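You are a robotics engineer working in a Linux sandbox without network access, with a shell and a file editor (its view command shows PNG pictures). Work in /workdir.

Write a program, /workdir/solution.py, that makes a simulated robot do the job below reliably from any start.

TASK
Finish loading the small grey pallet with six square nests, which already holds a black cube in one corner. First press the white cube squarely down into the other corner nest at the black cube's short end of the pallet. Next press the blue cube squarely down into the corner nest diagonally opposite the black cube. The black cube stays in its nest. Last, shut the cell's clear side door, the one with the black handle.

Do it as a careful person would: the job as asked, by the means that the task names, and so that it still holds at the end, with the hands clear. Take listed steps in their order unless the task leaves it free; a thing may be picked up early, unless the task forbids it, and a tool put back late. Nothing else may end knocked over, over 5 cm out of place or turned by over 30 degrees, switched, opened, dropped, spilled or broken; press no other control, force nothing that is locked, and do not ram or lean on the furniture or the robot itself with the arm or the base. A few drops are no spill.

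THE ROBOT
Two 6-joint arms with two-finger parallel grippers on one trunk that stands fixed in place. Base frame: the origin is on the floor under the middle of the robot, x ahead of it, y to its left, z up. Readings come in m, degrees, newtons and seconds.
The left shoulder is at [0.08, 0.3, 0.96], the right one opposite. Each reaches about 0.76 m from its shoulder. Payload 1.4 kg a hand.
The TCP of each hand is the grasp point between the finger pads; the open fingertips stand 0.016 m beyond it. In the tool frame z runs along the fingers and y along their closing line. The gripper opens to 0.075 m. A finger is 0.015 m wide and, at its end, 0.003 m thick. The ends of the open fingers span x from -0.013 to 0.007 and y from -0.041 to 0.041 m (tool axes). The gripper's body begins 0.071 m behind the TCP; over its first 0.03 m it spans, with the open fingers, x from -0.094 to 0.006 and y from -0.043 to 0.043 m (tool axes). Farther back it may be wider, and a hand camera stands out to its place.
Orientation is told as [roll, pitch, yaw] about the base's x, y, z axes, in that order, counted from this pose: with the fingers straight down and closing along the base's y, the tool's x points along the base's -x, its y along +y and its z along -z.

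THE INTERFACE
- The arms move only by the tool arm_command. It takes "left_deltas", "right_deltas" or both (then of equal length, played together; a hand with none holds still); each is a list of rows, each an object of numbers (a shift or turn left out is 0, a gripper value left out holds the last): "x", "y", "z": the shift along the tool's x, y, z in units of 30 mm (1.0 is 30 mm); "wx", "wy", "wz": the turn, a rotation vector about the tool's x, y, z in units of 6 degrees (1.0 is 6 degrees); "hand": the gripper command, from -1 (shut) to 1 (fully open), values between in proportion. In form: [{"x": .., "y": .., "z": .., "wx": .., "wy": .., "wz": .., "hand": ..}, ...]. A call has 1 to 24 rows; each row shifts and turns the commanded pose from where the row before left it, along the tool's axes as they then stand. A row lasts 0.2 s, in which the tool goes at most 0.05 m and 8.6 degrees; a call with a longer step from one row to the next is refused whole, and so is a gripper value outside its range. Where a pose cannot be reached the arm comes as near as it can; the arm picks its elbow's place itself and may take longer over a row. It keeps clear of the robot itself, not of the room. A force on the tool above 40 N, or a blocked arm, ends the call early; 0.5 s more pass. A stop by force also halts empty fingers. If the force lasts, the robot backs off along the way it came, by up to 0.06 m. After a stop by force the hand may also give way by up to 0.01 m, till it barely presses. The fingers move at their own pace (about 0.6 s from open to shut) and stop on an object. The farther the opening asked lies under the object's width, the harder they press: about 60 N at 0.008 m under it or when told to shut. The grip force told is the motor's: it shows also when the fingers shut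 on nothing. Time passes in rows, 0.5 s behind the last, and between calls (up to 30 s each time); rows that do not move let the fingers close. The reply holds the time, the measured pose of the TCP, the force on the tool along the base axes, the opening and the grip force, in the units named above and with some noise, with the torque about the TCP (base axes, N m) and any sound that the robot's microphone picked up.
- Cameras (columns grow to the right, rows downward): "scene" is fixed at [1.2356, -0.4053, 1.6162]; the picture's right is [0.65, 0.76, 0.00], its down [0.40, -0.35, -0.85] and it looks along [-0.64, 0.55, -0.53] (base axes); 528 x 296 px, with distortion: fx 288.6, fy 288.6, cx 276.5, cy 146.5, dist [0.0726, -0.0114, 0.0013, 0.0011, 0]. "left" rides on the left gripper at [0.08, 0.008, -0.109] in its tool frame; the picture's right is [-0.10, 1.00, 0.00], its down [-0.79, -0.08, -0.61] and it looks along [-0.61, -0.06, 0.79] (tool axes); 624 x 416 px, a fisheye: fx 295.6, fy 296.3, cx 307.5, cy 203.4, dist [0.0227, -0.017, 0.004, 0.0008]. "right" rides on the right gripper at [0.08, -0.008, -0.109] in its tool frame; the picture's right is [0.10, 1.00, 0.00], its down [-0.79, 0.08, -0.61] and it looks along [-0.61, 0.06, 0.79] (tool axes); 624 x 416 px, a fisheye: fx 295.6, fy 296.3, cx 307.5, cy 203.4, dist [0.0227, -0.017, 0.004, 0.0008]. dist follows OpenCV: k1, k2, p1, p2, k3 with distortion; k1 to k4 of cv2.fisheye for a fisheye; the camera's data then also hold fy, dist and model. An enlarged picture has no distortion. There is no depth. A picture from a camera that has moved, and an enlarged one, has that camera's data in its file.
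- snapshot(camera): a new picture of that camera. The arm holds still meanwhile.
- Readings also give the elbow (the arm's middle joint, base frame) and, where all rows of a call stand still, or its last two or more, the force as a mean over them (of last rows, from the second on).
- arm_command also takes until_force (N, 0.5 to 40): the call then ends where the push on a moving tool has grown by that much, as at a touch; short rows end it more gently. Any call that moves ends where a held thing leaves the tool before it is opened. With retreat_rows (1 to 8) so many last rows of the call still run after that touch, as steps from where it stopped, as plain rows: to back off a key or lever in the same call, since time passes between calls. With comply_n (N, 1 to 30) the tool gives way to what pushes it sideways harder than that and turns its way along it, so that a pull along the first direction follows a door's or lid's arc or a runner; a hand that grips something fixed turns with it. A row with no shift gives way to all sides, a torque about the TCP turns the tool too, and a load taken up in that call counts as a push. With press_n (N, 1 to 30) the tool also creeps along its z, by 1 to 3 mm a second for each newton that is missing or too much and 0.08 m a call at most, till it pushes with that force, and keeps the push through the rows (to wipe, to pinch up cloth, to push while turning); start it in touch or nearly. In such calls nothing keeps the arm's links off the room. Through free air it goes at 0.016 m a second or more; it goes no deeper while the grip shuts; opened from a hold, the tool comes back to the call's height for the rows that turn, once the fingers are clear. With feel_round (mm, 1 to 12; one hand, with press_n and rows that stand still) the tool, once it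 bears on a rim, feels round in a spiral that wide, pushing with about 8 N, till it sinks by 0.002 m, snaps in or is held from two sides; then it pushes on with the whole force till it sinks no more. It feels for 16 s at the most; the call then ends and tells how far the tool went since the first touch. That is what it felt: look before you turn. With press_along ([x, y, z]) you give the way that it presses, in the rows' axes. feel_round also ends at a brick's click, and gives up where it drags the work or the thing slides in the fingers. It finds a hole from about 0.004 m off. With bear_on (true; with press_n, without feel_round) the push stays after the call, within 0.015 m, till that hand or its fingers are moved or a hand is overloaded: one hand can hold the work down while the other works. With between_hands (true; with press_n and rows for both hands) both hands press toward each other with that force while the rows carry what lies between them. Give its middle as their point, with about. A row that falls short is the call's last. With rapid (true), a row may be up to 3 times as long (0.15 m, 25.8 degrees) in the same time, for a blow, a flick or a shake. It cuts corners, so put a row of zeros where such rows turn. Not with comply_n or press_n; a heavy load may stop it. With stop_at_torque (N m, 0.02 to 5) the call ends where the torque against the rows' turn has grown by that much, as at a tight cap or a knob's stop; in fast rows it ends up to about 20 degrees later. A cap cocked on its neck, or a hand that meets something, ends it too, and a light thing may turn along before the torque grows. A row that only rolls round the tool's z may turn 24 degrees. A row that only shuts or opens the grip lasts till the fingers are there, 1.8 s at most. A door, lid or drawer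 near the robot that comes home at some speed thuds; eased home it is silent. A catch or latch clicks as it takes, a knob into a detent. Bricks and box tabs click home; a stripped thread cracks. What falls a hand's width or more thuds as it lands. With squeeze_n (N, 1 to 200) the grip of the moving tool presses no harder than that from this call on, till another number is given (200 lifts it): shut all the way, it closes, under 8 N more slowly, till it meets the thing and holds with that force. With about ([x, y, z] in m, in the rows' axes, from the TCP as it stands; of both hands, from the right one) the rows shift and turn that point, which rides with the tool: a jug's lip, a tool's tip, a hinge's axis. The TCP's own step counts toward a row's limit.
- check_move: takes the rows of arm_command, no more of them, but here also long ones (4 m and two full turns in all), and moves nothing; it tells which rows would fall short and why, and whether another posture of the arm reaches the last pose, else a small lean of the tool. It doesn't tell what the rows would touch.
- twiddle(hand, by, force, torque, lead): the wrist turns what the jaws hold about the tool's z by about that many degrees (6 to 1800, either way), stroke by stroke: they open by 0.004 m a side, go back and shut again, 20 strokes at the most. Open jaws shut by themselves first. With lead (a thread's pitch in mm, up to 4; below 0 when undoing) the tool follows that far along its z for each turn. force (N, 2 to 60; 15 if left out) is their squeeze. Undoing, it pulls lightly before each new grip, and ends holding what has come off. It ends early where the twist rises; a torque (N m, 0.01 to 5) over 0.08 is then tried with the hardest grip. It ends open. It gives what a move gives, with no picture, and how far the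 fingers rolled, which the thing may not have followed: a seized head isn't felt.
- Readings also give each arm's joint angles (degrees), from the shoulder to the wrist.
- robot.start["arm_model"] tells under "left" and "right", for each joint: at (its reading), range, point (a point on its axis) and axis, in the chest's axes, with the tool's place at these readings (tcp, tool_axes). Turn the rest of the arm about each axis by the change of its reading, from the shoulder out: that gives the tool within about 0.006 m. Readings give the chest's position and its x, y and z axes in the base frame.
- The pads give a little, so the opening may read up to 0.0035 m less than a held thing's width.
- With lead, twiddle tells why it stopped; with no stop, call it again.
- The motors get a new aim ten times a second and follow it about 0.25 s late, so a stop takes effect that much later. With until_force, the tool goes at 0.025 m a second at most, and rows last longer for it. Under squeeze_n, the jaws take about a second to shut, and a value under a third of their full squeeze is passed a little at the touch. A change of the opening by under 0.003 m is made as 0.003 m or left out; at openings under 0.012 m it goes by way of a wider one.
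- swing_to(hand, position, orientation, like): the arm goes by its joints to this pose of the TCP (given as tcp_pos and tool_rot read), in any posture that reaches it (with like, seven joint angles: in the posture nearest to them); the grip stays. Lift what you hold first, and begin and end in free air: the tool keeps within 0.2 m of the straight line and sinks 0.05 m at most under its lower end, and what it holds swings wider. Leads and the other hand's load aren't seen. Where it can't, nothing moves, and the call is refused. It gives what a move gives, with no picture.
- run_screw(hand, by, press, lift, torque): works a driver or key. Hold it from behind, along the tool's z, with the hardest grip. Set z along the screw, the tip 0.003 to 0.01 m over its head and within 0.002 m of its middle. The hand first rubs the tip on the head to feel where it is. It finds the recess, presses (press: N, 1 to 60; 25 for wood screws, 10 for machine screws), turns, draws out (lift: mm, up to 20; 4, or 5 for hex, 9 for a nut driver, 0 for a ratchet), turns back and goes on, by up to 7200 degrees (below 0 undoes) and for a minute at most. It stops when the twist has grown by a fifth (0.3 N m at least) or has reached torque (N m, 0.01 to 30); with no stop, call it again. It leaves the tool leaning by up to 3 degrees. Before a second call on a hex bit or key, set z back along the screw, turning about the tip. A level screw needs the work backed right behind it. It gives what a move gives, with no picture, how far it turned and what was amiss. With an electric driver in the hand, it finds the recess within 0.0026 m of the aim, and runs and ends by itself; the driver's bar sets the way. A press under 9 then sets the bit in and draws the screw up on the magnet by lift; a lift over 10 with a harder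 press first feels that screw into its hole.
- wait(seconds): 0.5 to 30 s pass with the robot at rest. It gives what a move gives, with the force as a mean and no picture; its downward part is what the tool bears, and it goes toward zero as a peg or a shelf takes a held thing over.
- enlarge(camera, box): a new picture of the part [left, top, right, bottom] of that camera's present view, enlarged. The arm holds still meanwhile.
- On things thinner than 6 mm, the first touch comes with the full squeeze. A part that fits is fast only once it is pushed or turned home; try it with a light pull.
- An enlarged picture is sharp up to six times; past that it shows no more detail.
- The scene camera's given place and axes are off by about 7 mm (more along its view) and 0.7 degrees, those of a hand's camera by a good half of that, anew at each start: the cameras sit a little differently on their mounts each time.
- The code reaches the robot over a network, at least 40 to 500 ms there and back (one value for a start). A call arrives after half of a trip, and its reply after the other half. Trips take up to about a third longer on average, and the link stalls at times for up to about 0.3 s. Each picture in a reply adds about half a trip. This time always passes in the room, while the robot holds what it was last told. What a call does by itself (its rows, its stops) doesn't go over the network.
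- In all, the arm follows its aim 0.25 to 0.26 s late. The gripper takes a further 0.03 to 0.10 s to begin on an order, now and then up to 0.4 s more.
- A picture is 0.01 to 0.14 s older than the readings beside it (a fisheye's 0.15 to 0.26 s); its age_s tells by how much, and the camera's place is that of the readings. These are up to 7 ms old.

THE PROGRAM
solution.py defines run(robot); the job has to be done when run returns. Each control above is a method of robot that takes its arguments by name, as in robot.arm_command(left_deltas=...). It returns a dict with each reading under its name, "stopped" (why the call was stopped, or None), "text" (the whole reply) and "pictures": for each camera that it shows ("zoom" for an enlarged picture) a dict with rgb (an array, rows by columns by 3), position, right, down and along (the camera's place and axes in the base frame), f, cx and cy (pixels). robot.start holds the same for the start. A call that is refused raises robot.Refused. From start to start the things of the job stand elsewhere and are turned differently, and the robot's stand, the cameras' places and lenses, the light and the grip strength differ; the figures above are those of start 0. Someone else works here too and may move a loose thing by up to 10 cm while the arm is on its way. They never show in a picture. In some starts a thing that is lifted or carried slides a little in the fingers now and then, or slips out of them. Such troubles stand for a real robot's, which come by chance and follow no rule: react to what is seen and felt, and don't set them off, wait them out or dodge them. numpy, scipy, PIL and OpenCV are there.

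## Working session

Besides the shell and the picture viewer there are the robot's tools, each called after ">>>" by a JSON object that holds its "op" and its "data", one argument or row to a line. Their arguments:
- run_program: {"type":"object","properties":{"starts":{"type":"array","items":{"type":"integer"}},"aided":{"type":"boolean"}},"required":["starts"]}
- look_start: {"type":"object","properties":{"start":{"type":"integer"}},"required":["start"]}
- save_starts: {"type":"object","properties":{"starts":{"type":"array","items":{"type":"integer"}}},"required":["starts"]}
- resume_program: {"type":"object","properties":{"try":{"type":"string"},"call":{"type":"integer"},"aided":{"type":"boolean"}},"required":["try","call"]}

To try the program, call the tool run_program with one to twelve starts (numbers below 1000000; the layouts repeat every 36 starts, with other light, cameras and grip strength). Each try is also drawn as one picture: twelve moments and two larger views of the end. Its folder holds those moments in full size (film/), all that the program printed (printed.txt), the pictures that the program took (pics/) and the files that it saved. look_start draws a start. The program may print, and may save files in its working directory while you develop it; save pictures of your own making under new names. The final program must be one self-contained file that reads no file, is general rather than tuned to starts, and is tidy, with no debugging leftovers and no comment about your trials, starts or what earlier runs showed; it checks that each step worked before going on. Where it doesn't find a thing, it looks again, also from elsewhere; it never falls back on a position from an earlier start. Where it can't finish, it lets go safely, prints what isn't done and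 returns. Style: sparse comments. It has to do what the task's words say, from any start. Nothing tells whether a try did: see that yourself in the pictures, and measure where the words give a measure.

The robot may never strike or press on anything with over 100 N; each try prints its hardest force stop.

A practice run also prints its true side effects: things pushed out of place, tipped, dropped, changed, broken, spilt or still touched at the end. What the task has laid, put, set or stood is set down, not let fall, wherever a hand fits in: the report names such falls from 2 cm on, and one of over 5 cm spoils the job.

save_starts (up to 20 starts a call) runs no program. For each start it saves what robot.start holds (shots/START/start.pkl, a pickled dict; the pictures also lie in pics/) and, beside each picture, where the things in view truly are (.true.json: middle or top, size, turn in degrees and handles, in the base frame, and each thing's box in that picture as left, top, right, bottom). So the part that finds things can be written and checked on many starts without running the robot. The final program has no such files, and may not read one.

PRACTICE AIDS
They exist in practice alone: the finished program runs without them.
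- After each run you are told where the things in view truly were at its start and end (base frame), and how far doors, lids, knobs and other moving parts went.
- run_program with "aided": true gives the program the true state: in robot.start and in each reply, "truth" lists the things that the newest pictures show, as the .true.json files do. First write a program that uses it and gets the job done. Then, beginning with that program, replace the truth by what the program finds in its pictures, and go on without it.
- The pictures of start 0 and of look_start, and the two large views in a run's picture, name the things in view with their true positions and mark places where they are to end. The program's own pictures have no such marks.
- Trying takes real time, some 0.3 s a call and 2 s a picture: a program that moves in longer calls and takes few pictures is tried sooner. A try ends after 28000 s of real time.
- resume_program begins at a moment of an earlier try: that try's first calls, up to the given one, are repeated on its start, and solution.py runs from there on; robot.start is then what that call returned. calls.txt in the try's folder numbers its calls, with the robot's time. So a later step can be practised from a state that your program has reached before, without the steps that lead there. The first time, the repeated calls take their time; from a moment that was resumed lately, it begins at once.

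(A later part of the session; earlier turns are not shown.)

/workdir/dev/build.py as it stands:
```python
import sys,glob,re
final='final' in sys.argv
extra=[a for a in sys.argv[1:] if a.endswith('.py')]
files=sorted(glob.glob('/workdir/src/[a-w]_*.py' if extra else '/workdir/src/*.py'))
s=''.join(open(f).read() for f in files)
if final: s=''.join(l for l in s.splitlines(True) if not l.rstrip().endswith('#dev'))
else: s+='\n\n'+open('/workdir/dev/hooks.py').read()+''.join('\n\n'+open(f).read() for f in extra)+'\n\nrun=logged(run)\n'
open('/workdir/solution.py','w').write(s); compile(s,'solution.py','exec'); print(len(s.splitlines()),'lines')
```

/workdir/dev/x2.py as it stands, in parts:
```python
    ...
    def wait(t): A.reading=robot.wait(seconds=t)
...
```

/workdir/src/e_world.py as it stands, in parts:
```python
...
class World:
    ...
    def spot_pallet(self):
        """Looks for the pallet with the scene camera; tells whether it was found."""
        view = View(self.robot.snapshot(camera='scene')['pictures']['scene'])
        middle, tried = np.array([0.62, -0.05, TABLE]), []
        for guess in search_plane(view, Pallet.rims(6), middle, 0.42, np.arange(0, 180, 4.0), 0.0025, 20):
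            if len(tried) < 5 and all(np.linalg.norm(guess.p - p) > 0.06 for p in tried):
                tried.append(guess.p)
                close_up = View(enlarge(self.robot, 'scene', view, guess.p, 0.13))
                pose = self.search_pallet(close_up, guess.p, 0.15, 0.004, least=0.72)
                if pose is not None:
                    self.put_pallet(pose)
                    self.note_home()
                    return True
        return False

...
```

>>> {"op": "run_program", "data": {
  "starts": [1024,5029,12014,36022,72011,108009,250012,360001,504019,720008,900004,999970]
}}

```text
start 1024: the program ran to its end; ended at 314 s after 143 calls; force stops 0; side effects: none; picture: runs/040_start1024/film.png
truly, at the start (base frame, m): cube middle [0.573, 0.192, 0.892], turned 172.0 degrees; pallet front left nest top [0.557, 0.064, 0.885], turned -45.0 degrees; cube middle [0.689, -0.089, 0.892], turned -81.0 degrees; pallet front right nest top [0.617, 0.004, 0.885], turned -45.0 degrees; clear guard door middle [0.797, 0.552, 1.258], turned to 12.0 degrees (shut 0.0, open 95.0); cube middle [0.587, 0.093, 0.897], turned -45.0 degrees; cube pallet middle [0.602, 0.049, 0.886], turned -45.0 degrees; pen middle [0.569, 0.068, 0.615], turned -49.0 degrees; wavy contour stand middle [0.794, 0.152, 1.019], turned -90.0 degrees; wavy rear clamp lever middle [0.795, 0.181, 0.894], turned to -0.0 degrees (shut 0.0, open 90.0); spiral contour stand middle [0.829, 0.258, 1.029], turned -90.0 degrees; spiral rear clamp lever middle [0.831, 0.287, 0.894], turned to -0.0 degrees (shut 0.0, open 90.0); wavy front clamp lever middle [0.795, 0.11, 0.894], turned to -0.0 degrees (shut 0.0, open 90.0); spiral front clamp lever middle [0.831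, 0.216, 0.894], turned to -0.0 degrees (shut 0.0, open 90.0); pen middle [0.616, 0.021, 0.615], turned -46.0 degrees
truly, at the end (base frame, m): cube middle [0.56, 0.065, 0.897], turned 135.0 degrees; pallet front left nest top [0.559, 0.065, 0.885], turned -45.0 degrees; cube middle [0.62, 0.006, 0.897], turned -45.0 degrees; pallet front right nest top [0.619, 0.006, 0.885], turned -45.0 degrees; clear guard door middle [0.848, 0.489, 1.258], turned to -0.0 degrees (shut 0.0, open 95.0); cube middle [0.589, 0.095, 0.897], turned -45.0 degrees
truly, parts that move: clear guard door turns from 0 (shut) to 95 (open) degrees: 12 at the start, -0 to 12 on the way, -0 at the end; wavy rear clamp lever turns from 0 (shut) to 90 (open) degrees: -0 at the start, -0 to -0 on the way, -0 at the end; spiral rear clamp lever turns from 0 (shut) to 90 (open) degrees: -0 at the start, -0 to -0 on the way, -0 at the end; wavy front clamp lever turns from 0 (shut) to 90 (open) degrees: -0 at the start, -0 to -0 on the way, -0 at the end; spiral front clamp lever turns from 0 (shut) to 90 (open) degrees: -0 at the start, -0 to -0 on the way, -0 at the end; pen drawer slides from 0 (shut) to 400 (open) mm: 0 at the start, 0 to 0 on the way, 0 at the end
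Setback: the white cube sits askew in the fingers
Done.

start 5029: the program ran to its end; ended at 286 s after 129 calls; force stops 0; side effects: none; picture: runs/040_start5029/film.png
truly, at the start (base frame, m): cube middle [0.602, -0.013, 0.892], turned 42.0 degrees; pallet front left nest top [0.676, -0.085, 0.885], turned -45.0 degrees; cube middle [0.765, -0.27, 0.892], turned 95.0 degrees; pallet front right nest top [0.735, -0.144, 0.885], turned -45.0 degrees; clear guard door middle [0.868, 0.41, 1.258], turned to 12.0 degrees (shut 0.0, open 95.0); cube pallet middle [0.721, -0.1, 0.886], turned -45.0 degrees; cube middle [0.706, -0.055, 0.897], turned -45.0 degrees
truly, at the end (base frame, m): cube middle [0.668, -0.075, 0.897], turned 25.0 degrees; pallet front left nest top [0.669, -0.076, 0.885], turned -64.0 degrees; cube middle [0.708, -0.151, 0.897], turned 116.0 degrees; pallet front right nest top [0.706, -0.151, 0.885], turned -64.0 degrees; clear guard door middle [0.919, 0.347, 1.258], turned to -0.0 degrees (shut 0.0, open 95.0)
truly, parts that move: clear guard door turns from 0 (shut) to 95 (open) degrees: 12 at the start, -0 to 12 on the way, -0 at the end; wavy front clamp lever turns from 0 (shut) to 90 (open) degrees: -0 at the start, -0 to -0 on the way, -0 at the end; wavy rear clamp lever turns from 0 (shut) to 90 (open) degrees: -0 at the start, -0 to -0 on the way, -0 at the end; spiral front clamp lever turns from 0 (shut) to 90 (open) degrees: -0 at the start, -0 to -0 on the way, -0 at the end; spiral rear clamp lever turns from 0 (shut) to 90 (open) degrees: -0 at the start, -0 to -0 on the way, -0 at the end; pen drawer slides from 0 (shut) to 400 (open) mm: 0 at the start, 0 to 0 on the way, 0 at the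 end; cube drawer slides from 0 (shut) to 400 (open) mm: 0 at the start, 0 to 0 on the way, 0 at the end
Setback: the right hand is held up on its way down
Done.

start 12014: the program ran to its end; ended at 283 s after 129 calls; force stops 0; side effects: none; picture: runs/040_start12014/film.png
truly, at the start (base frame, m): cube middle [0.66, -0.109, 0.892], turned 62.0 degrees; pallet front left nest top [0.684, -0.218, 0.885], turned -45.0 degrees; cube middle [0.755, -0.349, 0.892], turned -178.0 degrees; pallet front right nest top [0.744, -0.277, 0.885], turned -45.0 degrees; clear guard door middle [0.868, 0.269, 1.258], turned to 12.0 degrees (shut 0.0, open 95.0); cube middle [0.714, -0.188, 0.897], turned -45.0 degrees; cube pallet middle [0.729, -0.233, 0.886], turned -45.0 degrees; pen drawer middle [0.769, -0.318, 0.64], slid to 0.0 (shut 0.0, open 0.4)
truly, at the end (base frame, m): cube middle [0.674, -0.204, 0.897], turned 27.0 degrees; pallet front left nest top [0.673, -0.204, 0.885], turned -61.0 degrees; cube middle [0.716, -0.278, 0.897], turned -151.0 degrees; pallet front right nest top [0.714, -0.277, 0.885], turned -61.0 degrees; clear guard door middle [0.919, 0.206, 1.258], turned to -0.0 degrees (shut 0.0, open 95.0)
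truly, parts that move: clear guard door turns from 0 (shut) to 95 (open) degrees: 12 at the start, -0 to 12 on the way, -0 at the end; pen drawer slides from 0 (shut) to 400 (open) mm: 0 at the start, 0 to 0 on the way, 0 at the end; wavy front clamp lever turns from 0 (shut) to 90 (open) degrees: -0 at the start, -0 to -0 on the way, -0 at the end; wavy rear clamp lever turns from 0 (shut) to 90 (open) degrees: -0 at the start, -0 to -0 on the way, -0 at the end; spiral front clamp lever turns from 0 (shut) to 90 (open) degrees: -0 at the start, -0 to -0 on the way, -0 at the end; spiral rear clamp lever turns from 0 (shut) to 90 (open) degrees: -0 at the start, -0 to -0 on the way, -0 at the end; cube drawer slides from 0 (shut) to 400 (open) mm: 0 at the start, 0 to 0 on the way, 0 at the end
Setback: the blue cube cannot be seated as it is held
Done.

start 36022: the program ran to its end; ended at 205 s after 102 calls; force stops 0; side effects: none; picture: runs/040_start36022/film.png
truly, at the start (base frame, m): cube middle [0.542, 0.098, 0.892], turned -128.0 degrees; pallet front left nest top [0.616, -0.004, 0.885], turned -45.0 degrees; cube middle [0.74, -0.197, 0.892], turned -18.0 degrees; pallet front right nest top [0.675, -0.063, 0.885], turned -45.0 degrees; clear guard door middle [0.797, 0.481, 1.258], turned to 12.0 degrees (shut 0.0, open 95.0); cube pallet middle [0.66, -0.018, 0.886], turned -45.0 degrees; cube middle [0.646, 0.026, 0.897], turned -45.0 degrees; pen middle [0.569, -0.003, 0.615], turned -49.0 degrees; pen drawer middle [0.698, -0.106, 0.64], slid to 0.0 (shut 0.0, open 0.4)
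truly, at the end (base frame, m): cube middle [0.62, -0.002, 0.897], turned -135.0 degrees; pallet front left nest top [0.619, -0.002, 0.885], turned -45.0 degrees; cube middle [0.678, -0.06, 0.897], turned 44.0 degrees; pallet front right nest top [0.679, -0.061, 0.885], turned -45.0 degrees; clear guard door middle [0.848, 0.418, 1.258], turned to -0.0 degrees (shut 0.0, open 95.0)
truly, parts that move: clear guard door turns from 0 (shut) to 95 (open) degrees: 12 at the start, -0 to 12 on the way, -0 at the end; pen drawer slides from 0 (shut) to 400 (open) mm: 0 at the start, 0 to 0 on the way, 0 at the end; wavy front clamp lever turns from 0 (shut) to 90 (open) degrees: -0 at the start, -0 to -0 on the way, -0 at the end; wavy rear clamp lever turns from 0 (shut) to 90 (open) degrees: -0 at the start, -0 to -0 on the way, -0 at the end; spiral front clamp lever turns from 0 (shut) to 90 (open) degrees: -0 at the start, -0 to -0 on the way, -0 at the end; spiral rear clamp lever turns from 0 (shut) to 90 (open) degrees: -0 at the start, -0 to -0 on the way, -0 at the end; cube drawer slides from 0 (shut) to 400 (open) mm: 0 at the start, 0 to 0 on the way, 0 at the end
Done.

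start 72011: the program ran to its end; ended at 235 s after 118 calls; force stops 0; side effects: none; picture: runs/040_start72011/film.png
truly, at the start (base frame, m): cube middle [0.556, 0.04, 0.892], turned -96.0 degrees; pallet front left nest top [0.605, -0.086, 0.885], turned -45.0 degrees; cube middle [0.719, -0.261, 0.892], turned -35.0 degrees; pallet front right nest top [0.664, -0.145, 0.885], turned -45.0 degrees; clear guard door middle [0.797, 0.41, 1.258], turned to 12.0 degrees (shut 0.0, open 95.0); cube pallet middle [0.649, -0.1, 0.886], turned -45.0 degrees; cube middle [0.634, -0.056, 0.897], turned -45.0 degrees; pen middle [0.569, -0.074, 0.615], turned -49.0 degrees; pen drawer middle [0.698, -0.177, 0.64], slid to 0.0 (shut 0.0, open 0.4); sticky notes middle [0.735, -0.24, 0.614], turned -40.0 degrees
truly, at the end (base frame, m): cube middle [0.607, -0.085, 0.897], turned -45.0 degrees; pallet front left nest top [0.606, -0.085, 0.885], turned -45.0 degrees; cube middle [0.666, -0.145, 0.897], turned 45.0 degrees; pallet front right nest top [0.665, -0.145, 0.885], turned -45.0 degrees; clear guard door middle [0.848, 0.347, 1.258], turned to -0.0 degrees (shut 0.0, open 95.0)
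truly, parts that move: clear guard door turns from 0 (shut) to 95 (open) degrees: 12 at the start, -0 to 12 on the way, -0 at the end; pen drawer slides from 0 (shut) to 400 (open) mm: 0 at the start, 0 to 0 on the way, 0 at the end; wavy front clamp lever turns from 0 (shut) to 90 (open) degrees: -0 at the start, -0 to -0 on the way, -0 at the end; wavy rear clamp lever turns from 0 (shut) to 90 (open) degrees: -0 at the start, -0 to -0 on the way, -0 at the end; spiral front clamp lever turns from 0 (shut) to 90 (open) degrees: -0 at the start, -0 to -0 on the way, -0 at the end; spiral rear clamp lever turns from 0 (shut) to 90 (open) degrees: -0 at the start, -0 to -0 on the way, -0 at the end; cube drawer slides from 0 (shut) to 400 (open) mm: 0 at the start, 0 to 0 on the way, 0 at the end
Done.

start 108009: the program ran to its end; ended at 214 s after 103 calls; force stops 0; side effects: none; picture: runs/040_start108009/film.png
truly, at the start (base frame, m): cube middle [0.628, -0.028, 0.892], turned -2.0 degrees; pallet front left nest top [0.646, -0.115, 0.885], turned -45.0 degrees; cube middle [0.75, -0.313, 0.892], turned -33.0 degrees; pallet front right nest top [0.706, -0.174, 0.885], turned -45.0 degrees; clear guard door middle [0.833, 0.375, 1.258], turned to 12.0 degrees (shut 0.0, open 95.0); cube pallet middle [0.691, -0.129, 0.886], turned -45.0 degrees; cube middle [0.676, -0.085, 0.897], turned -45.0 degrees; pen drawer middle [0.733, -0.212, 0.64], slid to 0.0 (shut 0.0, open 0.4)
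truly, at the end (base frame, m): cube middle [0.641, -0.101, 0.897], turned 26.0 degrees; pallet front left nest top [0.641, -0.101, 0.885], turned -62.0 degrees; cube middle [0.682, -0.176, 0.897], turned 28.0 degrees; pallet front right nest top [0.68, -0.175, 0.885], turned -62.0 degrees; clear guard door middle [0.883, 0.312, 1.258], turned to -0.0 degrees (shut 0.0, open 95.0)
truly, parts that move: clear guard door turns from 0 (shut) to 95 (open) degrees: 12 at the start, -0 to 12 on the way, -0 at the end; pen drawer slides from 0 (shut) to 400 (open) mm: 0 at the start, 0 to 0 on the way, 0 at the end; wavy front clamp lever turns from 0 (shut) to 90 (open) degrees: -0 at the start, -0 to -0 on the way, -0 at the end; wavy rear clamp lever turns from 0 (shut) to 90 (open) degrees: -0 at the start, -0 to -0 on the way, -0 at the end; spiral front clamp lever turns from 0 (shut) to 90 (open) degrees: -0 at the start, -0 to -0 on the way, -0 at the end; spiral rear clamp lever turns from 0 (shut) to 90 (open) degrees: -0 at the start, -0 to -0 on the way, -0 at the end; main switch turns from 0 (shut) to 90 (open) degrees: 90 at the start, 90 to 90 on the way, 90 at the end; cube drawer slides from 0 (shut) to 400 (open) mm: 0 at the start, 0 to 0 on the way, 0 at the end
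Done.

start 250012: the program ran to its end; ended at 201 s after 104 calls; force stops 0; side effects: none; picture: runs/040_start250012/film.png
truly, at the start (base frame, m): cube middle [0.612, 0.051, 0.892], turned 98.0 degrees; pallet front left nest top [0.557, -0.078, 0.885], turned -45.0 degrees; cube middle [0.66, -0.192, 0.892], turned 150.0 degrees; pallet front right nest top [0.617, -0.137, 0.885], turned -45.0 degrees; clear guard door middle [0.797, 0.41, 1.258], turned to 12.0 degrees (shut 0.0, open 95.0); cube pallet middle [0.602, -0.093, 0.886], turned -45.0 degrees; cube middle [0.587, -0.048, 0.897], turned -45.0 degrees; pen middle [0.569, -0.074, 0.615], turned -49.0 degrees; pen drawer middle [0.698, -0.177, 0.64], slid to 0.0 (shut 0.0, open 0.4); sticky notes middle [0.735, -0.24, 0.614], turned -40.0 degrees
truly, at the end (base frame, m): cube middle [0.558, -0.078, 0.897], turned 135.0 degrees; pallet front left nest top [0.557, -0.078, 0.885], turned -45.0 degrees; cube middle [0.617, -0.138, 0.897], turned -135.0 degrees; pallet front right nest top [0.617, -0.137, 0.885], turned -45.0 degrees; clear guard door middle [0.848, 0.347, 1.258], turned to -0.0 degrees (shut 0.0, open 95.0); cube pallet middle [0.602, -0.093, 0.886], turned -45.0 degrees; cube middle [0.587, -0.048, 0.897], turned -45.0 degrees
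truly, parts that move: clear guard door turns from 0 (shut) to 95 (open) degrees: 12 at the start, -0 to 12 on the way, -0 at the end; pen drawer slides from 0 (shut) to 400 (open) mm: 0 at the start, 0 to 0 on the way, 0 at the end; wavy front clamp lever turns from 0 (shut) to 90 (open) degrees: -0 at the start, -0 to -0 on the way, -0 at the end; wavy rear clamp lever turns from 0 (shut) to 90 (open) degrees: -0 at the start, -0 to -0 on the way, -0 at the end; spiral front clamp lever turns from 0 (shut) to 90 (open) degrees: -0 at the start, -0 to -0 on the way, -0 at the end; spiral rear clamp lever turns from 0 (shut) to 90 (open) degrees: -0 at the start, -0 to -0 on the way, -0 at the end; cube drawer slides from 0 (shut) to 400 (open) mm: 0 at the start, 0 to 0 on the way, 0 at the end
Done.

start 360001: the program ran to its end; ended at 228 s after 128 calls; force stops 0; side effects: none; picture: runs/040_start360001/film.png
truly, at the start (base frame, m): cube middle [0.635, -0.115, 0.892], turned -8.0 degrees; pallet front left nest top [0.637, -0.228, 0.885], turned -45.0 degrees; cube middle [0.736, -0.347, 0.892], turned 132.0 degrees; pallet front right nest top [0.697, -0.288, 0.885], turned -45.0 degrees; clear guard door middle [0.868, 0.269, 1.258], turned to 12.0 degrees (shut 0.0, open 95.0); cube middle [0.667, -0.199, 0.897], turned -45.0 degrees; cube pallet middle [0.682, -0.243, 0.886], turned -45.0 degrees; pen drawer middle [0.769, -0.318, 0.64], slid to 0.0 (shut 0.0, open 0.4)
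truly, at the end (base frame, m): cube middle [0.627, -0.213, 0.897], turned 25.0 degrees; pallet front left nest top [0.627, -0.214, 0.885], turned -63.0 degrees; cube middle [0.666, -0.289, 0.897], turned 116.0 degrees; pallet front right nest top [0.665, -0.289, 0.885], turned -63.0 degrees; clear guard door middle [0.919, 0.206, 1.258], turned to -0.0 degrees (shut 0.0, open 95.0); cube pallet middle [0.665, -0.242, 0.886], turned -63.0 degrees; cube middle [0.664, -0.195, 0.897], turned -63.0 degrees
truly, parts that move: clear guard door turns from 0 (shut) to 95 (open) degrees: 12 at the start, -0 to 12 on the way, -0 at the end; pen drawer slides from 0 (shut) to 400 (open) mm: 0 at the start, 0 to 0 on the way, 0 at the end; wavy front clamp lever turns from 0 (shut) to 90 (open) degrees: -0 at the start, -0 to -0 on the way, -0 at the end; wavy rear clamp lever turns from 0 (shut) to 90 (open) degrees: -0 at the start, -0 to -0 on the way, -0 at the end; spiral front clamp lever turns from 0 (shut) to 90 (open) degrees: -0 at the start, -0 to -0 on the way, -0 at the end; spiral rear clamp lever turns from 0 (shut) to 90 (open) degrees: -0 at the start, -0 to -0 on the way, -0 at the end; cube drawer slides from 0 (shut) to 400 (open) mm: 0 at the start, 0 to 0 on the way, 0 at the end
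Setback: the white cube is not seen in the fingers
Done.

start 504019: the program ran to its end; ended at 215 s after 98 calls; force stops 0; side effects: none; picture: runs/040_start504019/film.png
truly, at the start (base frame, m): cube middle [0.631, 0.042, 0.892], turned -153.0 degrees; pallet front left nest top [0.643, -0.093, 0.885], turned -45.0 degrees; cube middle [0.735, -0.198, 0.892], turned -124.0 degrees; pallet front right nest top [0.702, -0.152, 0.885], turned -45.0 degrees; clear guard door middle [0.868, 0.41, 1.258], turned to 12.0 degrees (shut 0.0, open 95.0); cube pallet middle [0.687, -0.107, 0.886], turned -45.0 degrees; cube middle [0.672, -0.063, 0.897], turned -45.0 degrees
truly, at the end (base frame, m): cube middle [0.63, -0.082, 0.897], turned -154.0 degrees; pallet front left nest top [0.63, -0.082, 0.885], turned -62.0 degrees; cube middle [0.67, -0.157, 0.897], turned -153.0 degrees; pallet front right nest top [0.669, -0.157, 0.885], turned -62.0 degrees; clear guard door middle [0.919, 0.347, 1.258], turned to -0.0 degrees (shut 0.0, open 95.0)
truly, parts that move: clear guard door turns from 0 (shut) to 95 (open) degrees: 12 at the start, -0 to 12 on the way, -0 at the end; wavy front clamp lever turns from 0 (shut) to 90 (open) degrees: -0 at the start, -0 to -0 on the way, -0 at the end; wavy rear clamp lever turns from 0 (shut) to 90 (open) degrees: -0 at the start, -0 to -0 on the way, -0 at the end; spiral front clamp lever turns from 0 (shut) to 90 (open) degrees: -0 at the start, -0 to -0 on the way, -0 at the end; pen drawer slides from 0 (shut) to 400 (open) mm: 0 at the start, 0 to 0 on the way, 0 at the end; cube drawer slides from 0 (shut) to 400 (open) mm: 0 at the start, 0 to 0 on the way, 0 at the end
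Done.

start 720008: the program ran to its end; ended at 239 s after 113 calls; force stops 0; side effects: none; picture: runs/040_start720008/film.png
truly, at the start (base frame, m): cube middle [0.658, 0.073, 0.892], turned 152.0 degrees; pallet front left nest top [0.608, -0.058, 0.885], turned -45.0 degrees; cube middle [0.75, -0.249, 0.892], turned 103.0 degrees; pallet front right nest top [0.668, -0.117, 0.885], turned -45.0 degrees; clear guard door middle [0.833, 0.446, 1.258], turned to 12.0 degrees (shut 0.0, open 95.0); cube pallet middle [0.653, -0.073, 0.886], turned -45.0 degrees; cube middle [0.638, -0.028, 0.897], turned -45.0 degrees; pen middle [0.605, -0.039, 0.615], turned -49.0 degrees; pen drawer middle [0.733, -0.141, 0.64], slid to 0.0 (shut 0.0, open 0.4)
truly, at the end (base frame, m): cube middle [0.61, -0.058, 0.897], turned 135.0 degrees; pallet front left nest top [0.609, -0.057, 0.885], turned -45.0 degrees; cube middle [0.669, -0.117, 0.897], turned 135.0 degrees; pallet front right nest top [0.668, -0.117, 0.885], turned -45.0 degrees; clear guard door middle [0.883, 0.383, 1.258], turned to -0.0 degrees (shut 0.0, open 95.0)
truly, parts that move: clear guard door turns from 0 (shut) to 95 (open) degrees: 12 at the start, -0 to 12 on the way, -0 at the end; pen drawer slides from 0 (shut) to 400 (open) mm: 0 at the start, 0 to 0 on the way, 0 at the end; wavy front clamp lever turns from 0 (shut) to 90 (open) degrees: -0 at the start, -0 to -0 on the way, -0 at the end; wavy rear clamp lever turns from 0 (shut) to 90 (open) degrees: -0 at the start, -0 to -0 on the way, -0 at the end; spiral front clamp lever turns from 0 (shut) to 90 (open) degrees: -0 at the start, -0 to -0 on the way, -0 at the end; cube drawer slides from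 0 (shut) to 400 (open) mm: 0 at the start, 0 to 0 on the way, 0 at the end; main switch turns from 0 (shut) to 90 (open) degrees: 90 at the start, 90 to 90 on the way, 90 at the end
Done.

start 900004: the program ran to its end; ended at 175 s after 91 calls; force stops 0; side effects: none; picture: runs/040_start900004/film.png
truly, at the start (base frame, m): cube middle [0.553, -0.027, 0.892], turned -67.0 degrees; pallet front left nest top [0.604, -0.086, 0.885], turned -45.0 degrees; cube middle [0.697, -0.271, 0.892], turned -174.0 degrees; pallet front right nest top [0.663, -0.146, 0.885], turned -45.0 degrees; clear guard door middle [0.797, 0.41, 1.258], turned to 12.0 degrees (shut 0.0, open 95.0); cube pallet middle [0.648, -0.101, 0.886], turned -45.0 degrees; cube middle [0.634, -0.057, 0.897], turned -45.0 degrees; pen drawer middle [0.698, -0.177, 0.64], slid to 0.0 (shut 0.0, open 0.4)
truly, at the end (base frame, m): cube middle [0.606, -0.086, 0.897], turned -45.0 degrees; pallet front left nest top [0.605, -0.086, 0.885], turned -45.0 degrees; cube middle [0.665, -0.145, 0.897], turned -136.0 degrees; pallet front right nest top [0.664, -0.146, 0.885], turned -45.0 degrees; clear guard door middle [0.848, 0.347, 1.258], turned to -0.0 degrees (shut 0.0, open 95.0)
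truly, parts that move: clear guard door turns from 0 (shut) to 95 (open) degrees: 12 at the start, -0 to 12 on the way, -0 at the end; pen drawer slides from 0 (shut) to 400 (open) mm: 0 at the start, 0 to 0 on the way, 0 at the end; wavy front clamp lever turns from 0 (shut) to 90 (open) degrees: -0 at the start, -0 to -0 on the way, -0 at the end; wavy rear clamp lever turns from 0 (shut) to 90 (open) degrees: -0 at the start, -0 to -0 on the way, -0 at the end; spiral front clamp lever turns from 0 (shut) to 90 (open) degrees: -0 at the start, -0 to -0 on the way, -0 at the end; spiral rear clamp lever turns from 0 (shut) to 90 (open) degrees: -0 at the start, -0 to -0 on the way, -0 at the end
Done.

start 999970: the program ran to its end; ended at 238 s after 125 calls; force stops 0; side effects: none; picture: runs/040_start999970/film.png
truly, at the start (base frame, m): cube middle [0.607, 0.102, 0.892], turned -59.0 degrees; pallet front left nest top [0.557, -0.007, 0.885], turned -45.0 degrees; cube middle [0.732, -0.185, 0.892], turned -167.0 degrees; pallet front right nest top [0.617, -0.066, 0.885], turned -45.0 degrees; clear guard door middle [0.797, 0.481, 1.258], turned to 12.0 degrees (shut 0.0, open 95.0); cube pallet middle [0.602, -0.022, 0.886], turned -45.0 degrees; cube middle [0.587, 0.023, 0.897], turned -45.0 degrees; pen middle [0.569, -0.003, 0.615], turned -49.0 degrees; pen drawer middle [0.698, -0.106, 0.64], slid to 0.0 (shut 0.0, open 0.4)
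truly, at the end (base frame, m): cube middle [0.558, -0.008, 0.897], turned -45.0 degrees; pallet front left nest top [0.557, -0.007, 0.885], turned -45.0 degrees; cube middle [0.618, -0.066, 0.897], turned -134.0 degrees; pallet front right nest top [0.617, -0.066, 0.885], turned -45.0 degrees; clear guard door middle [0.848, 0.418, 1.258], turned to -0.0 degrees (shut 0.0, open 95.0)
truly, parts that move: clear guard door turns from 0 (shut) to 95 (open) degrees: 12 at the start, -0 to 12 on the way, -0 at the end; pen drawer slides from 0 (shut) to 400 (open) mm: 0 at the start, 0 to 0 on the way, 0 at the end; wavy rear clamp lever turns from 0 (shut) to 90 (open) degrees: -0 at the start, -0 to -0 on the way, -0 at the end; wavy front clamp lever turns from 0 (shut) to 90 (open) degrees: -0 at the start, -0 to -0 on the way, -0 at the end; spiral front clamp lever turns from 0 (shut) to 90 (open) degrees: -0 at the start, -0 to -0 on the way, -0 at the end; spiral rear clamp lever turns from 0 (shut) to 90 (open) degrees: -0 at the start, -0 to -0 on the way, -0 at the end; cube drawer slides from 0 (shut) to 400 (open) mm: 0 at the start, 0 to 0 on the way, 0 at the end
Done.
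```

```bash
cd /workdir && cat dev/m.py; for s in 5029 12014 360001; do echo $s; cut -c1-60 runs/040_start$s/calls.txt | awk '{printf "%s ", $0; if (NR%400==0) print ""}' | sed 's/arm_command/A/g; s/snapshot/S/g; s/enlarge/E/g' | cut -c1-600; echo; ls runs/040_start$s/pics/*.png | xargs -n1 basename | sed 's/.png//' | tr '\n' ' '; echo; done
```

```text
import sys,cv2,numpy as np,glob
run,cols,w=sys.argv[1],int(sys.argv[2]),int(sys.argv[3]); ims=[]
for n in sys.argv[4:]:
    f=glob.glob('/workdir/runs/%s/pics/%03d_*.png'%(run,int(n)))[0]; im=cv2.imread(f); h=w*2//3
    s=min(w/im.shape[1],h/im.shape[0]); im=cv2.resize(im,None,fx=s,fy=s,interpolation=cv2.INTER_AREA); c=np.zeros((h,w,3),np.uint8); c[:im.shape[0],:im.shape[1]]=im[:h,:w]
    cv2.putText(c,n,(5,25),0,.8,(0,0,255),2); ims.append(c)
while len(ims)%cols: ims.append(ims[0]*0)
cv2.imwrite('/workdir/dev/v.png',np.vstack([np.hstack(ims[i:i+cols]) for i in range(0,len(ims),cols)]))
5029
1 3.7 s A 2 7.5 s A 3 7.8 s S 4 8.8 s E 5 12.7 s A 6 13.0 s S 7 30.6 s A 8 33.4 s A 9 33.7 s S 10 38.0 s A 11 38.3 s S 12 38.7 s E 13 41.3 s A 14 41.5 s S 15 42.9 s A 16 43.2 s S 17 43.6 s E 18 47.4 s A 19 47.6 s S 20 48.1 s E 21 52.0 s A 22 52.3 s S 23 57.2 s A 24 57.5 s S 25 62.6 s A 26 62.9 s S 27 68.0 s A 28 68.3 s S 29 73.5 s A 30 73.7 s S 31 78.7 s A 32 78.9 s S 33 79.4 s E 34 84.7 s A 35 84.9 s S 36 90.1 s A 37 90.3 s S 38 90.8 s E 39 95.7 s A 40 95.9 s S 41 97.7 s A 42 98.0 s S 43 99.7 s A 44 100.0 s S 45 100.4 s E 46 106.6 s A 47 110.0 s A 48 110.2 s S 49 110.6 s S 50 112.4 s A 51 114

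000_left 000_right 000_scene 004_scene 005_zoom 007_right 012_right 015_right 016_zoom 018_right 020_right 022_zoom 024_right 025_zoom 028_right 031_right 034_right 037_right 040_right 043_right 044_zoom 047_right 050_right 051_zoom 054_right 056_right 058_right 059_zoom 063_right 064_right 073_right 074_zoom 078_right 086_right 090_right 092_right 093_zoom 096_right 098_right 103_right 108_right 110_right 111_zoom 113_right 116_right 117_zoom 119_right 120_zoom 122_right 125_right 133_right 134_zoom 137_right 141_left 158_left 
12014
1 3.8 s A 2 7.6 s A 3 8.0 s S 4 9.1 s E 5 13.0 s A 6 13.3 s S 7 32.3 s A 8 35.6 s A 9 36.0 s S 10 40.3 s A 11 40.7 s S 12 41.2 s E 13 43.9 s A 14 44.3 s S 15 45.8 s A 16 46.2 s S 17 46.7 s E 18 51.4 s A 19 51.8 s S 20 52.4 s E 21 56.4 s A 22 56.8 s S 23 58.7 s A 24 59.0 s S 25 65.3 s A 26 68.8 s A 27 69.1 s S 28 69.8 s S 29 71.8 s A 30 74.0 s A 31 76.3 s A 32 79.6 s A 33 80.8 s A 34 83.7 s A 35 84.1 s S 36 84.7 s E 37 87.2 s A 38 92.9 s A 39 93.3 s S 40 97.8 s A 41 98.1 s S 42 98.7 s E 43 103.8 s A 44 104.2 s S 45 107.3 s A 46 107.6 s S 47 113.5 s A 48 117.3 s A 49 121.0 s A 50 121.4 s S 51 12

000_left 000_right 000_scene 004_scene 005_zoom 007_right 012_right 015_right 016_zoom 018_right 021_right 022_zoom 025_right 026_zoom 029_right 031_right 035_right 036_right 045_right 046_zoom 051_right 053_right 055_zoom 058_right 060_right 066_right 070_right 072_right 073_zoom 076_right 078_right 079_zoom 081_right 082_zoom 085_right 086_zoom 088_right 091_right 102_right 106_right 108_right 109_zoom 111_right 114_right 116_right 117_zoom 119_right 120_zoom 123_right 125_right 133_right 134_zoom 137_right 141_left 158_left 
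360001
1 3.6 s A 2 7.2 s A 3 7.4 s S 4 8.0 s E 5 11.5 s A 6 11.6 s S 7 29.8 s A 8 32.5 s A 9 32.6 s S 10 36.7 s A 11 36.8 s S 12 37.1 s E 13 39.1 s A 14 39.2 s S 15 40.9 s A 16 40.9 s S 17 41.1 s E 18 43.2 s A 19 43.3 s S 20 46.0 s A 21 46.1 s S 22 49.4 s A 23 51.0 s A 24 52.4 s A 25 53.4 s A 26 56.0 s A 27 57.2 s A 28 59.6 s A 29 60.5 s A 30 60.6 s S 31 65.4 s A 32 67.8 s A 33 68.1 s S 34 71.9 s A 35 72.0 s S 36 72.2 s E 37 74.4 s A 38 74.5 s S 39 75.6 s A 40 75.7 s S 41 75.9 s E 42 79.8 s A 43 79.9 s S 44 80.1 s E 45 83.3 s A 46 83.4 s S 47 83.6 s E 48 87.8 s A 49 87.9 s S 50 88.0 s E 51 89.8 s A 5

000_left 000_right 000_scene 004_scene 005_zoom 007_right 011_right 014_right 015_zoom 017_right 019_right 020_zoom 023_right 025_right 036_right 040_right 043_right 044_zoom 046_right 048_right 049_zoom 052_right 053_zoom 055_right 056_zoom 059_right 060_zoom 062_right 063_zoom 067_right 068_right 069_zoom 078_right 079_zoom 083_right 086_right 087_zoom 089_right 095_right 100_right 102_right 103_zoom 105_right 108_right 109_zoom 111_right 112_zoom 114_right 115_zoom 118_right 119_zoom 127_right 128_zoom 131_right 135_left 152_left 
```

```bash
cd /workdir && python3 dev/m.py 040_start360001 4 320 15 17 20 23 25 36 40 44 && cp dev/v.png dev/v1.png && python3 dev/m.py 040_start5029 4 320 54 56 59 63 64 74 78 86 90 93 96 98 && cp dev/v.png dev/m0.png && python3 dev/m.py 040_start12014 4 320 70 73 76 79 82 86 88 91
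```

```text
(no output)
```

View /workdir/dev/v1.png

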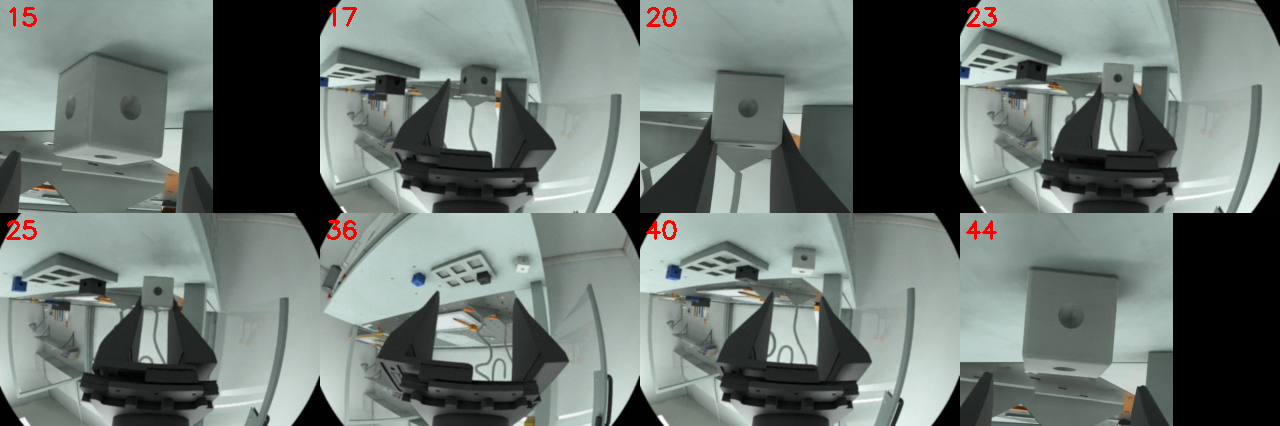

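View /workdir/dev/m0.png

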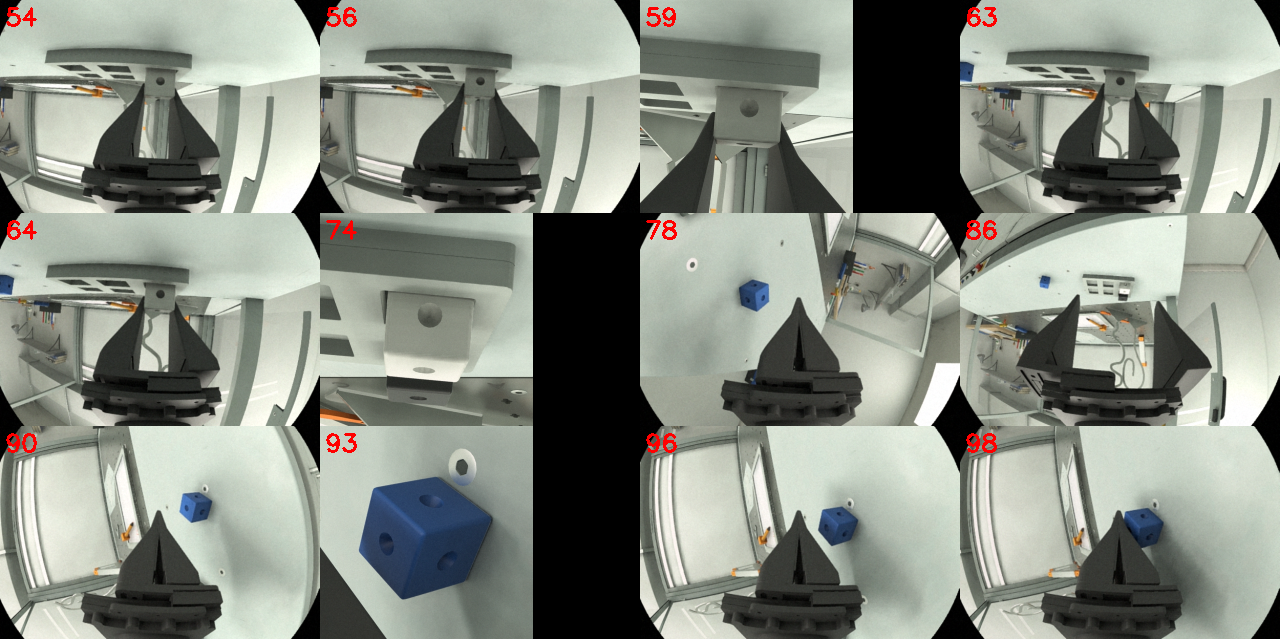

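View /workdir/dev/v.png

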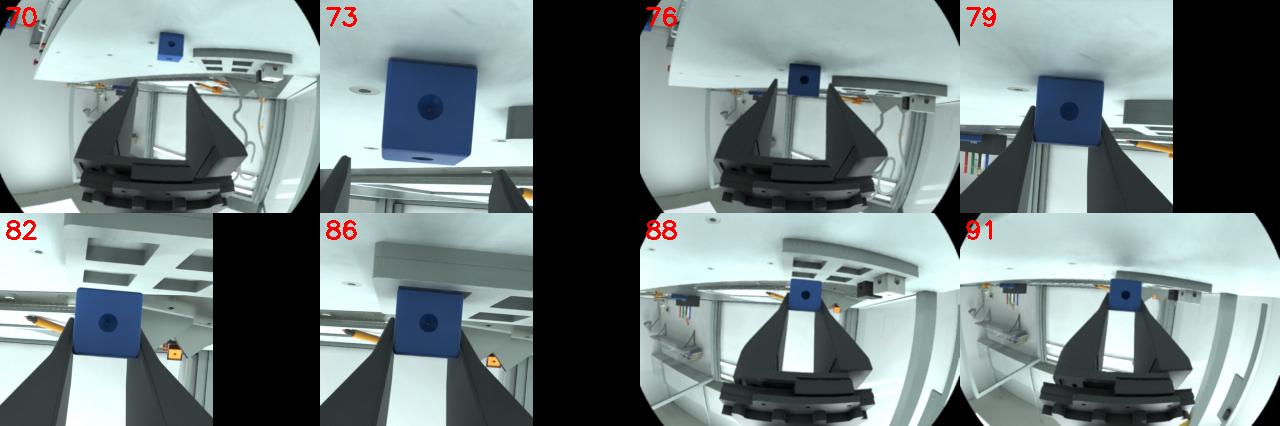

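```bash
cd /workdir && cp solution.py dev/final_040.py && python3 dev/build.py
```

```text
1834 lines
```

>>> {"op": "run_program", "data": {
  "starts": [5029,360001,12014]
}}

```text
start 5029: the program ran to its end; ended at 235 s after 108 calls; force stops 0; side effects: none; picture: runs/041_start5029/film.png
truly, at the start (base frame, m): cube middle [0.602, -0.013, 0.892], turned 42.0 degrees; pallet front left nest top [0.676, -0.085, 0.885], turned -45.0 degrees; cube middle [0.765, -0.27, 0.892], turned 95.0 degrees; pallet front right nest top [0.735, -0.144, 0.885], turned -45.0 degrees; clear guard door middle [0.868, 0.41, 1.258], turned to 12.0 degrees (shut 0.0, open 95.0); cube pallet middle [0.721, -0.1, 0.886], turned -45.0 degrees; cube middle [0.706, -0.055, 0.897], turned -45.0 degrees
truly, at the end (base frame, m): cube middle [0.668, -0.074, 0.897], turned 25.0 degrees; pallet front left nest top [0.668, -0.075, 0.885], turned -62.0 degrees; cube middle [0.709, -0.149, 0.897], turned 117.0 degrees; pallet front right nest top [0.707, -0.149, 0.885], turned -62.0 degrees; clear guard door middle [0.919, 0.347, 1.258], turned to -0.0 degrees (shut 0.0, open 95.0)
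truly, parts that move: clear guard door turns from 0 (shut) to 95 (open) degrees: 12 at the start, -0 to 12 on the way, -0 at the end; wavy front clamp lever turns from 0 (shut) to 90 (open) degrees: -0 at the start, -0 to -0 on the way, -0 at the end; wavy rear clamp lever turns from 0 (shut) to 90 (open) degrees: -0 at the start, -0 to -0 on the way, -0 at the end; spiral front clamp lever turns from 0 (shut) to 90 (open) degrees: -0 at the start, -0 to -0 on the way, -0 at the end; spiral rear clamp lever turns from 0 (shut) to 90 (open) degrees: -0 at the start, -0 to -0 on the way, -0 at the end; pen drawer slides from 0 (shut) to 400 (open) mm: 0 at the start, 0 to 0 on the way, 0 at the end; cube drawer slides from 0 (shut) to 400 (open) mm: 0 at the start, 0 to 0 on the way, 0 at the end
Done.

start 360001: the program ran to its end; ended at 220 s after 113 calls; force stops 0; side effects: none; picture: runs/041_start360001/film.png
truly, at the start (base frame, m): cube middle [0.635, -0.115, 0.892], turned -8.0 degrees; pallet front left nest top [0.637, -0.228, 0.885], turned -45.0 degrees; cube middle [0.736, -0.347, 0.892], turned 132.0 degrees; pallet front right nest top [0.697, -0.288, 0.885], turned -45.0 degrees; clear guard door middle [0.868, 0.269, 1.258], turned to 12.0 degrees (shut 0.0, open 95.0); cube middle [0.667, -0.199, 0.897], turned -45.0 degrees; cube pallet middle [0.682, -0.243, 0.886], turned -45.0 degrees; pen drawer middle [0.769, -0.318, 0.64], slid to 0.0 (shut 0.0, open 0.4)
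truly, at the end (base frame, m): cube middle [0.625, -0.215, 0.897], turned 28.0 degrees; pallet front left nest top [0.625, -0.215, 0.885], turned -59.0 degrees; cube middle [0.669, -0.288, 0.897], turned -149.0 degrees; pallet front right nest top [0.668, -0.288, 0.885], turned -59.0 degrees; clear guard door middle [0.919, 0.206, 1.258], turned to -0.0 degrees (shut 0.0, open 95.0); cube pallet middle [0.664, -0.241, 0.886], turned -59.0 degrees; cube middle [0.661, -0.194, 0.897], turned -59.0 degrees
truly, parts that move: clear guard door turns from 0 (shut) to 95 (open) degrees: 12 at the start, -0 to 12 on the way, -0 at the end; pen drawer slides from 0 (shut) to 400 (open) mm: 0 at the start, 0 to 0 on the way, 0 at the end; wavy front clamp lever turns from 0 (shut) to 90 (open) degrees: -0 at the start, -0 to -0 on the way, -0 at the end; wavy rear clamp lever turns from 0 (shut) to 90 (open) degrees: -0 at the start, -0 to -0 on the way, -0 at the end; spiral front clamp lever turns from 0 (shut) to 90 (open) degrees: -0 at the start, -0 to -0 on the way, -0 at the end; spiral rear clamp lever turns from 0 (shut) to 90 (open) degrees: -0 at the start, -0 to -0 on the way, -0 at the end; cube drawer slides from 0 (shut) to 400 (open) mm: 0 at the start, 0 to 0 on the way, 0 at the end
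Done.

start 12014: the program ran to its end; ended at 285 s after 128 calls; force stops 0; side effects: none; picture: runs/041_start12014/film.png
truly, at the start (base frame, m): cube middle [0.66, -0.109, 0.892], turned 62.0 degrees; pallet front left nest top [0.684, -0.218, 0.885], turned -45.0 degrees; cube middle [0.755, -0.349, 0.892], turned -178.0 degrees; pallet front right nest top [0.744, -0.277, 0.885], turned -45.0 degrees; clear guard door middle [0.868, 0.269, 1.258], turned to 12.0 degrees (shut 0.0, open 95.0); cube middle [0.714, -0.188, 0.897], turned -45.0 degrees; cube pallet middle [0.729, -0.233, 0.886], turned -45.0 degrees; pen drawer middle [0.769, -0.318, 0.64], slid to 0.0 (shut 0.0, open 0.4)
truly, at the end (base frame, m): cube middle [0.672, -0.205, 0.897], turned 28.0 degrees; pallet front left nest top [0.671, -0.205, 0.885], turned -62.0 degrees; cube middle [0.713, -0.279, 0.897], turned -152.0 degrees; pallet front right nest top [0.711, -0.278, 0.885], turned -62.0 degrees; clear guard door middle [0.919, 0.206, 1.258], turned to -0.0 degrees (shut 0.0, open 95.0)
truly, parts that move: clear guard door turns from 0 (shut) to 95 (open) degrees: 12 at the start, -0 to 12 on the way, -0 at the end; pen drawer slides from 0 (shut) to 400 (open) mm: 0 at the start, 0 to 0 on the way, 0 at the end; wavy front clamp lever turns from 0 (shut) to 90 (open) degrees: -0 at the start, -0 to -0 on the way, -0 at the end; wavy rear clamp lever turns from 0 (shut) to 90 (open) degrees: -0 at the start, -0 to -0 on the way, -0 at the end; spiral front clamp lever turns from 0 (shut) to 90 (open) degrees: -0 at the start, -0 to -0 on the way, -0 at the end; spiral rear clamp lever turns from 0 (shut) to 90 (open) degrees: -0 at the start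, -0 to -0 on the way, -0 at the end; cube drawer slides from 0 (shut) to 400 (open) mm: 0 at the start, 0 to 0 on the way, 0 at the end
Done.
```

```bash
cd /workdir && sed -n 56,72p runs/040_start5029/calls.txt | cut -c1-200; ls runs/040_start5029 runs/040_start5029/film; cat runs/040_start5029/pics/078_right.json; echo; python3 dev/s.py 041 | cut -c1-250; grep "no ease" runs/041_start12014/notes.txt
```

```text
56 124.6 s snapshot
57 125.1 s enlarge
58 127.1 s arm_command
59 132.6 s arm_command
60 132.8 s snapshot
61 137.2 s arm_command
62 138.8 s arm_command
63 140.1 s arm_command
64 145.8 s arm_command
65 147.3 s arm_command
66 147.6 s snapshot
67 151.5 s arm_command
68 156.1 s arm_command
69 156.4 s snapshot
70 160.8 s arm_command
71 161.0 s snapshot
72 161.5 s enlarge
runs/040_start5029:
calls.txt
film
film.png
pics
printed.txt
solution.py

runs/040_start5029/film:
00_0s.png
01_13s.png
02_43s.png
03_63s.png
04_79s.png
05_96s.png
06_120s.png
07_146s.png
08_175s.png
09_211s.png
10_254s.png
11_286s.png
{"position": [0.6302, -0.1915, 0.9954], "right": [0.3602, 0.1902, 0.9133], "down": [-0.4659, -0.8115, 0.3527], "along": [0.8082, -0.5525, -0.2036], "f": 295.6, "cx": 307.5, "cy": 203.4, "fy": 296.3, "dist": [0.0227, -0.017, 0.004, 0.0008], "model": "fisheye", "age_s": 0.156}
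041_start12014 locks 26 [0.66, 0.68, 0.78, 0.82] 
  white1.2directright,2.6,55,7,-12,50 2/17 2/-4 1/12 1/4 2/1 e60.0 w24.5 | b b 0.9/24 b 1.1/10 b 2.8/14 b 1.9/7 b 1.4/14 2.0/10 1.0/10 b 3.2/8 b 1.9/14 b 1.8/1 DRAW follow(0.91,2.4,-1.2,0.5,2.513) b 1.3/3 e74.0 S[-0.6,-1.3,0.1]
  blue1.1rakeright,2.3,65 3/20 2/14 2/2 2/1 e62.0 raked(0.,0.,0.,-1.7)
  blue1.1directright,3.1,55,7,0,46 3/17 2/17 4/-2 e80.0 w24.1 | 2.5/26 0.8/10 0.3/1 e54.0 S[-0.9,-1.8,0.1] door(1.0,11.85)<click> push0.0/6.4 door(1.0,0.164)
041_start360001 locks 28 [0.65, 0.78, 0.78, 0.8] 
  white1.8directright,3.2,53,7,24,53 2/13 2/2 e71.0 w24.1 | b 7.9/25 1.5/13 1.0/10 0.7/9 1.9/7 2.3/12 1.3/11 1.1/7 2.0/0 DRAW follow(0.84,4.1,1.5,-0.4,4.529) 2.4/2 e81.0 S[1.,-0.7,0.4]
  blue1.6rakeright,2.4,65 2/17 1/-1 e62.0 raked(0.,0.,0.,-0.7)
  blue1.7directright,3.4,53,7,12,50 1/15 1/-0 e61.0 w24.5 | b b 4.1/27 b 2.5/10 b 0.4/12 b 0.5/2 e56.0 S[-0.5,-0.8,0.5] door(1.0,11.70)<click> push-0.5/10.3 door(1.0,0.138)
041_start5029 locks 25 [0.71, 0.73, 0.79, 0.81] 
  white1.1directright,2.8,53,7,0,46 3/18 1/15 0/0 e76.0 w24.1 | b 0.6/27 6.7/8 b 1.9/2 0.3/12 b 0.7/1 DRAW follow(0.83,5.6,-0.3,-0.4,2.331) 2.0/1 e64.0 S[1.1,-1.1,0.2]
  blue1.2rakeright,2.6,65 4/22 1/19 2/0 e61.0 raked(0.,0.,0.,-3.1)
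  blue1.4directright,3.4,55,7,0,46 2/16 2/-0 e64.0 w24.1 | 3.3/24 1.0/10 0.2/10 0.7/3 e55.0 S[-1.,-1.,-0.7] door(1.0,11.65)<click> push-1.0/7.9 door(1.0,0.131)
```

```bash
cd /workdir && cat > solution.py <<'EOF'
def run(robot):
    print({k: v for k, v in robot.start.items() if k.startswith('right_')})
    robot.snapshot(camera='right')
    robot.snapshot(camera='scene')
    robot.snapshot(camera='left')
    print(robot.wait(seconds=1)['text'])
EOF
```

```text
(no output)
```

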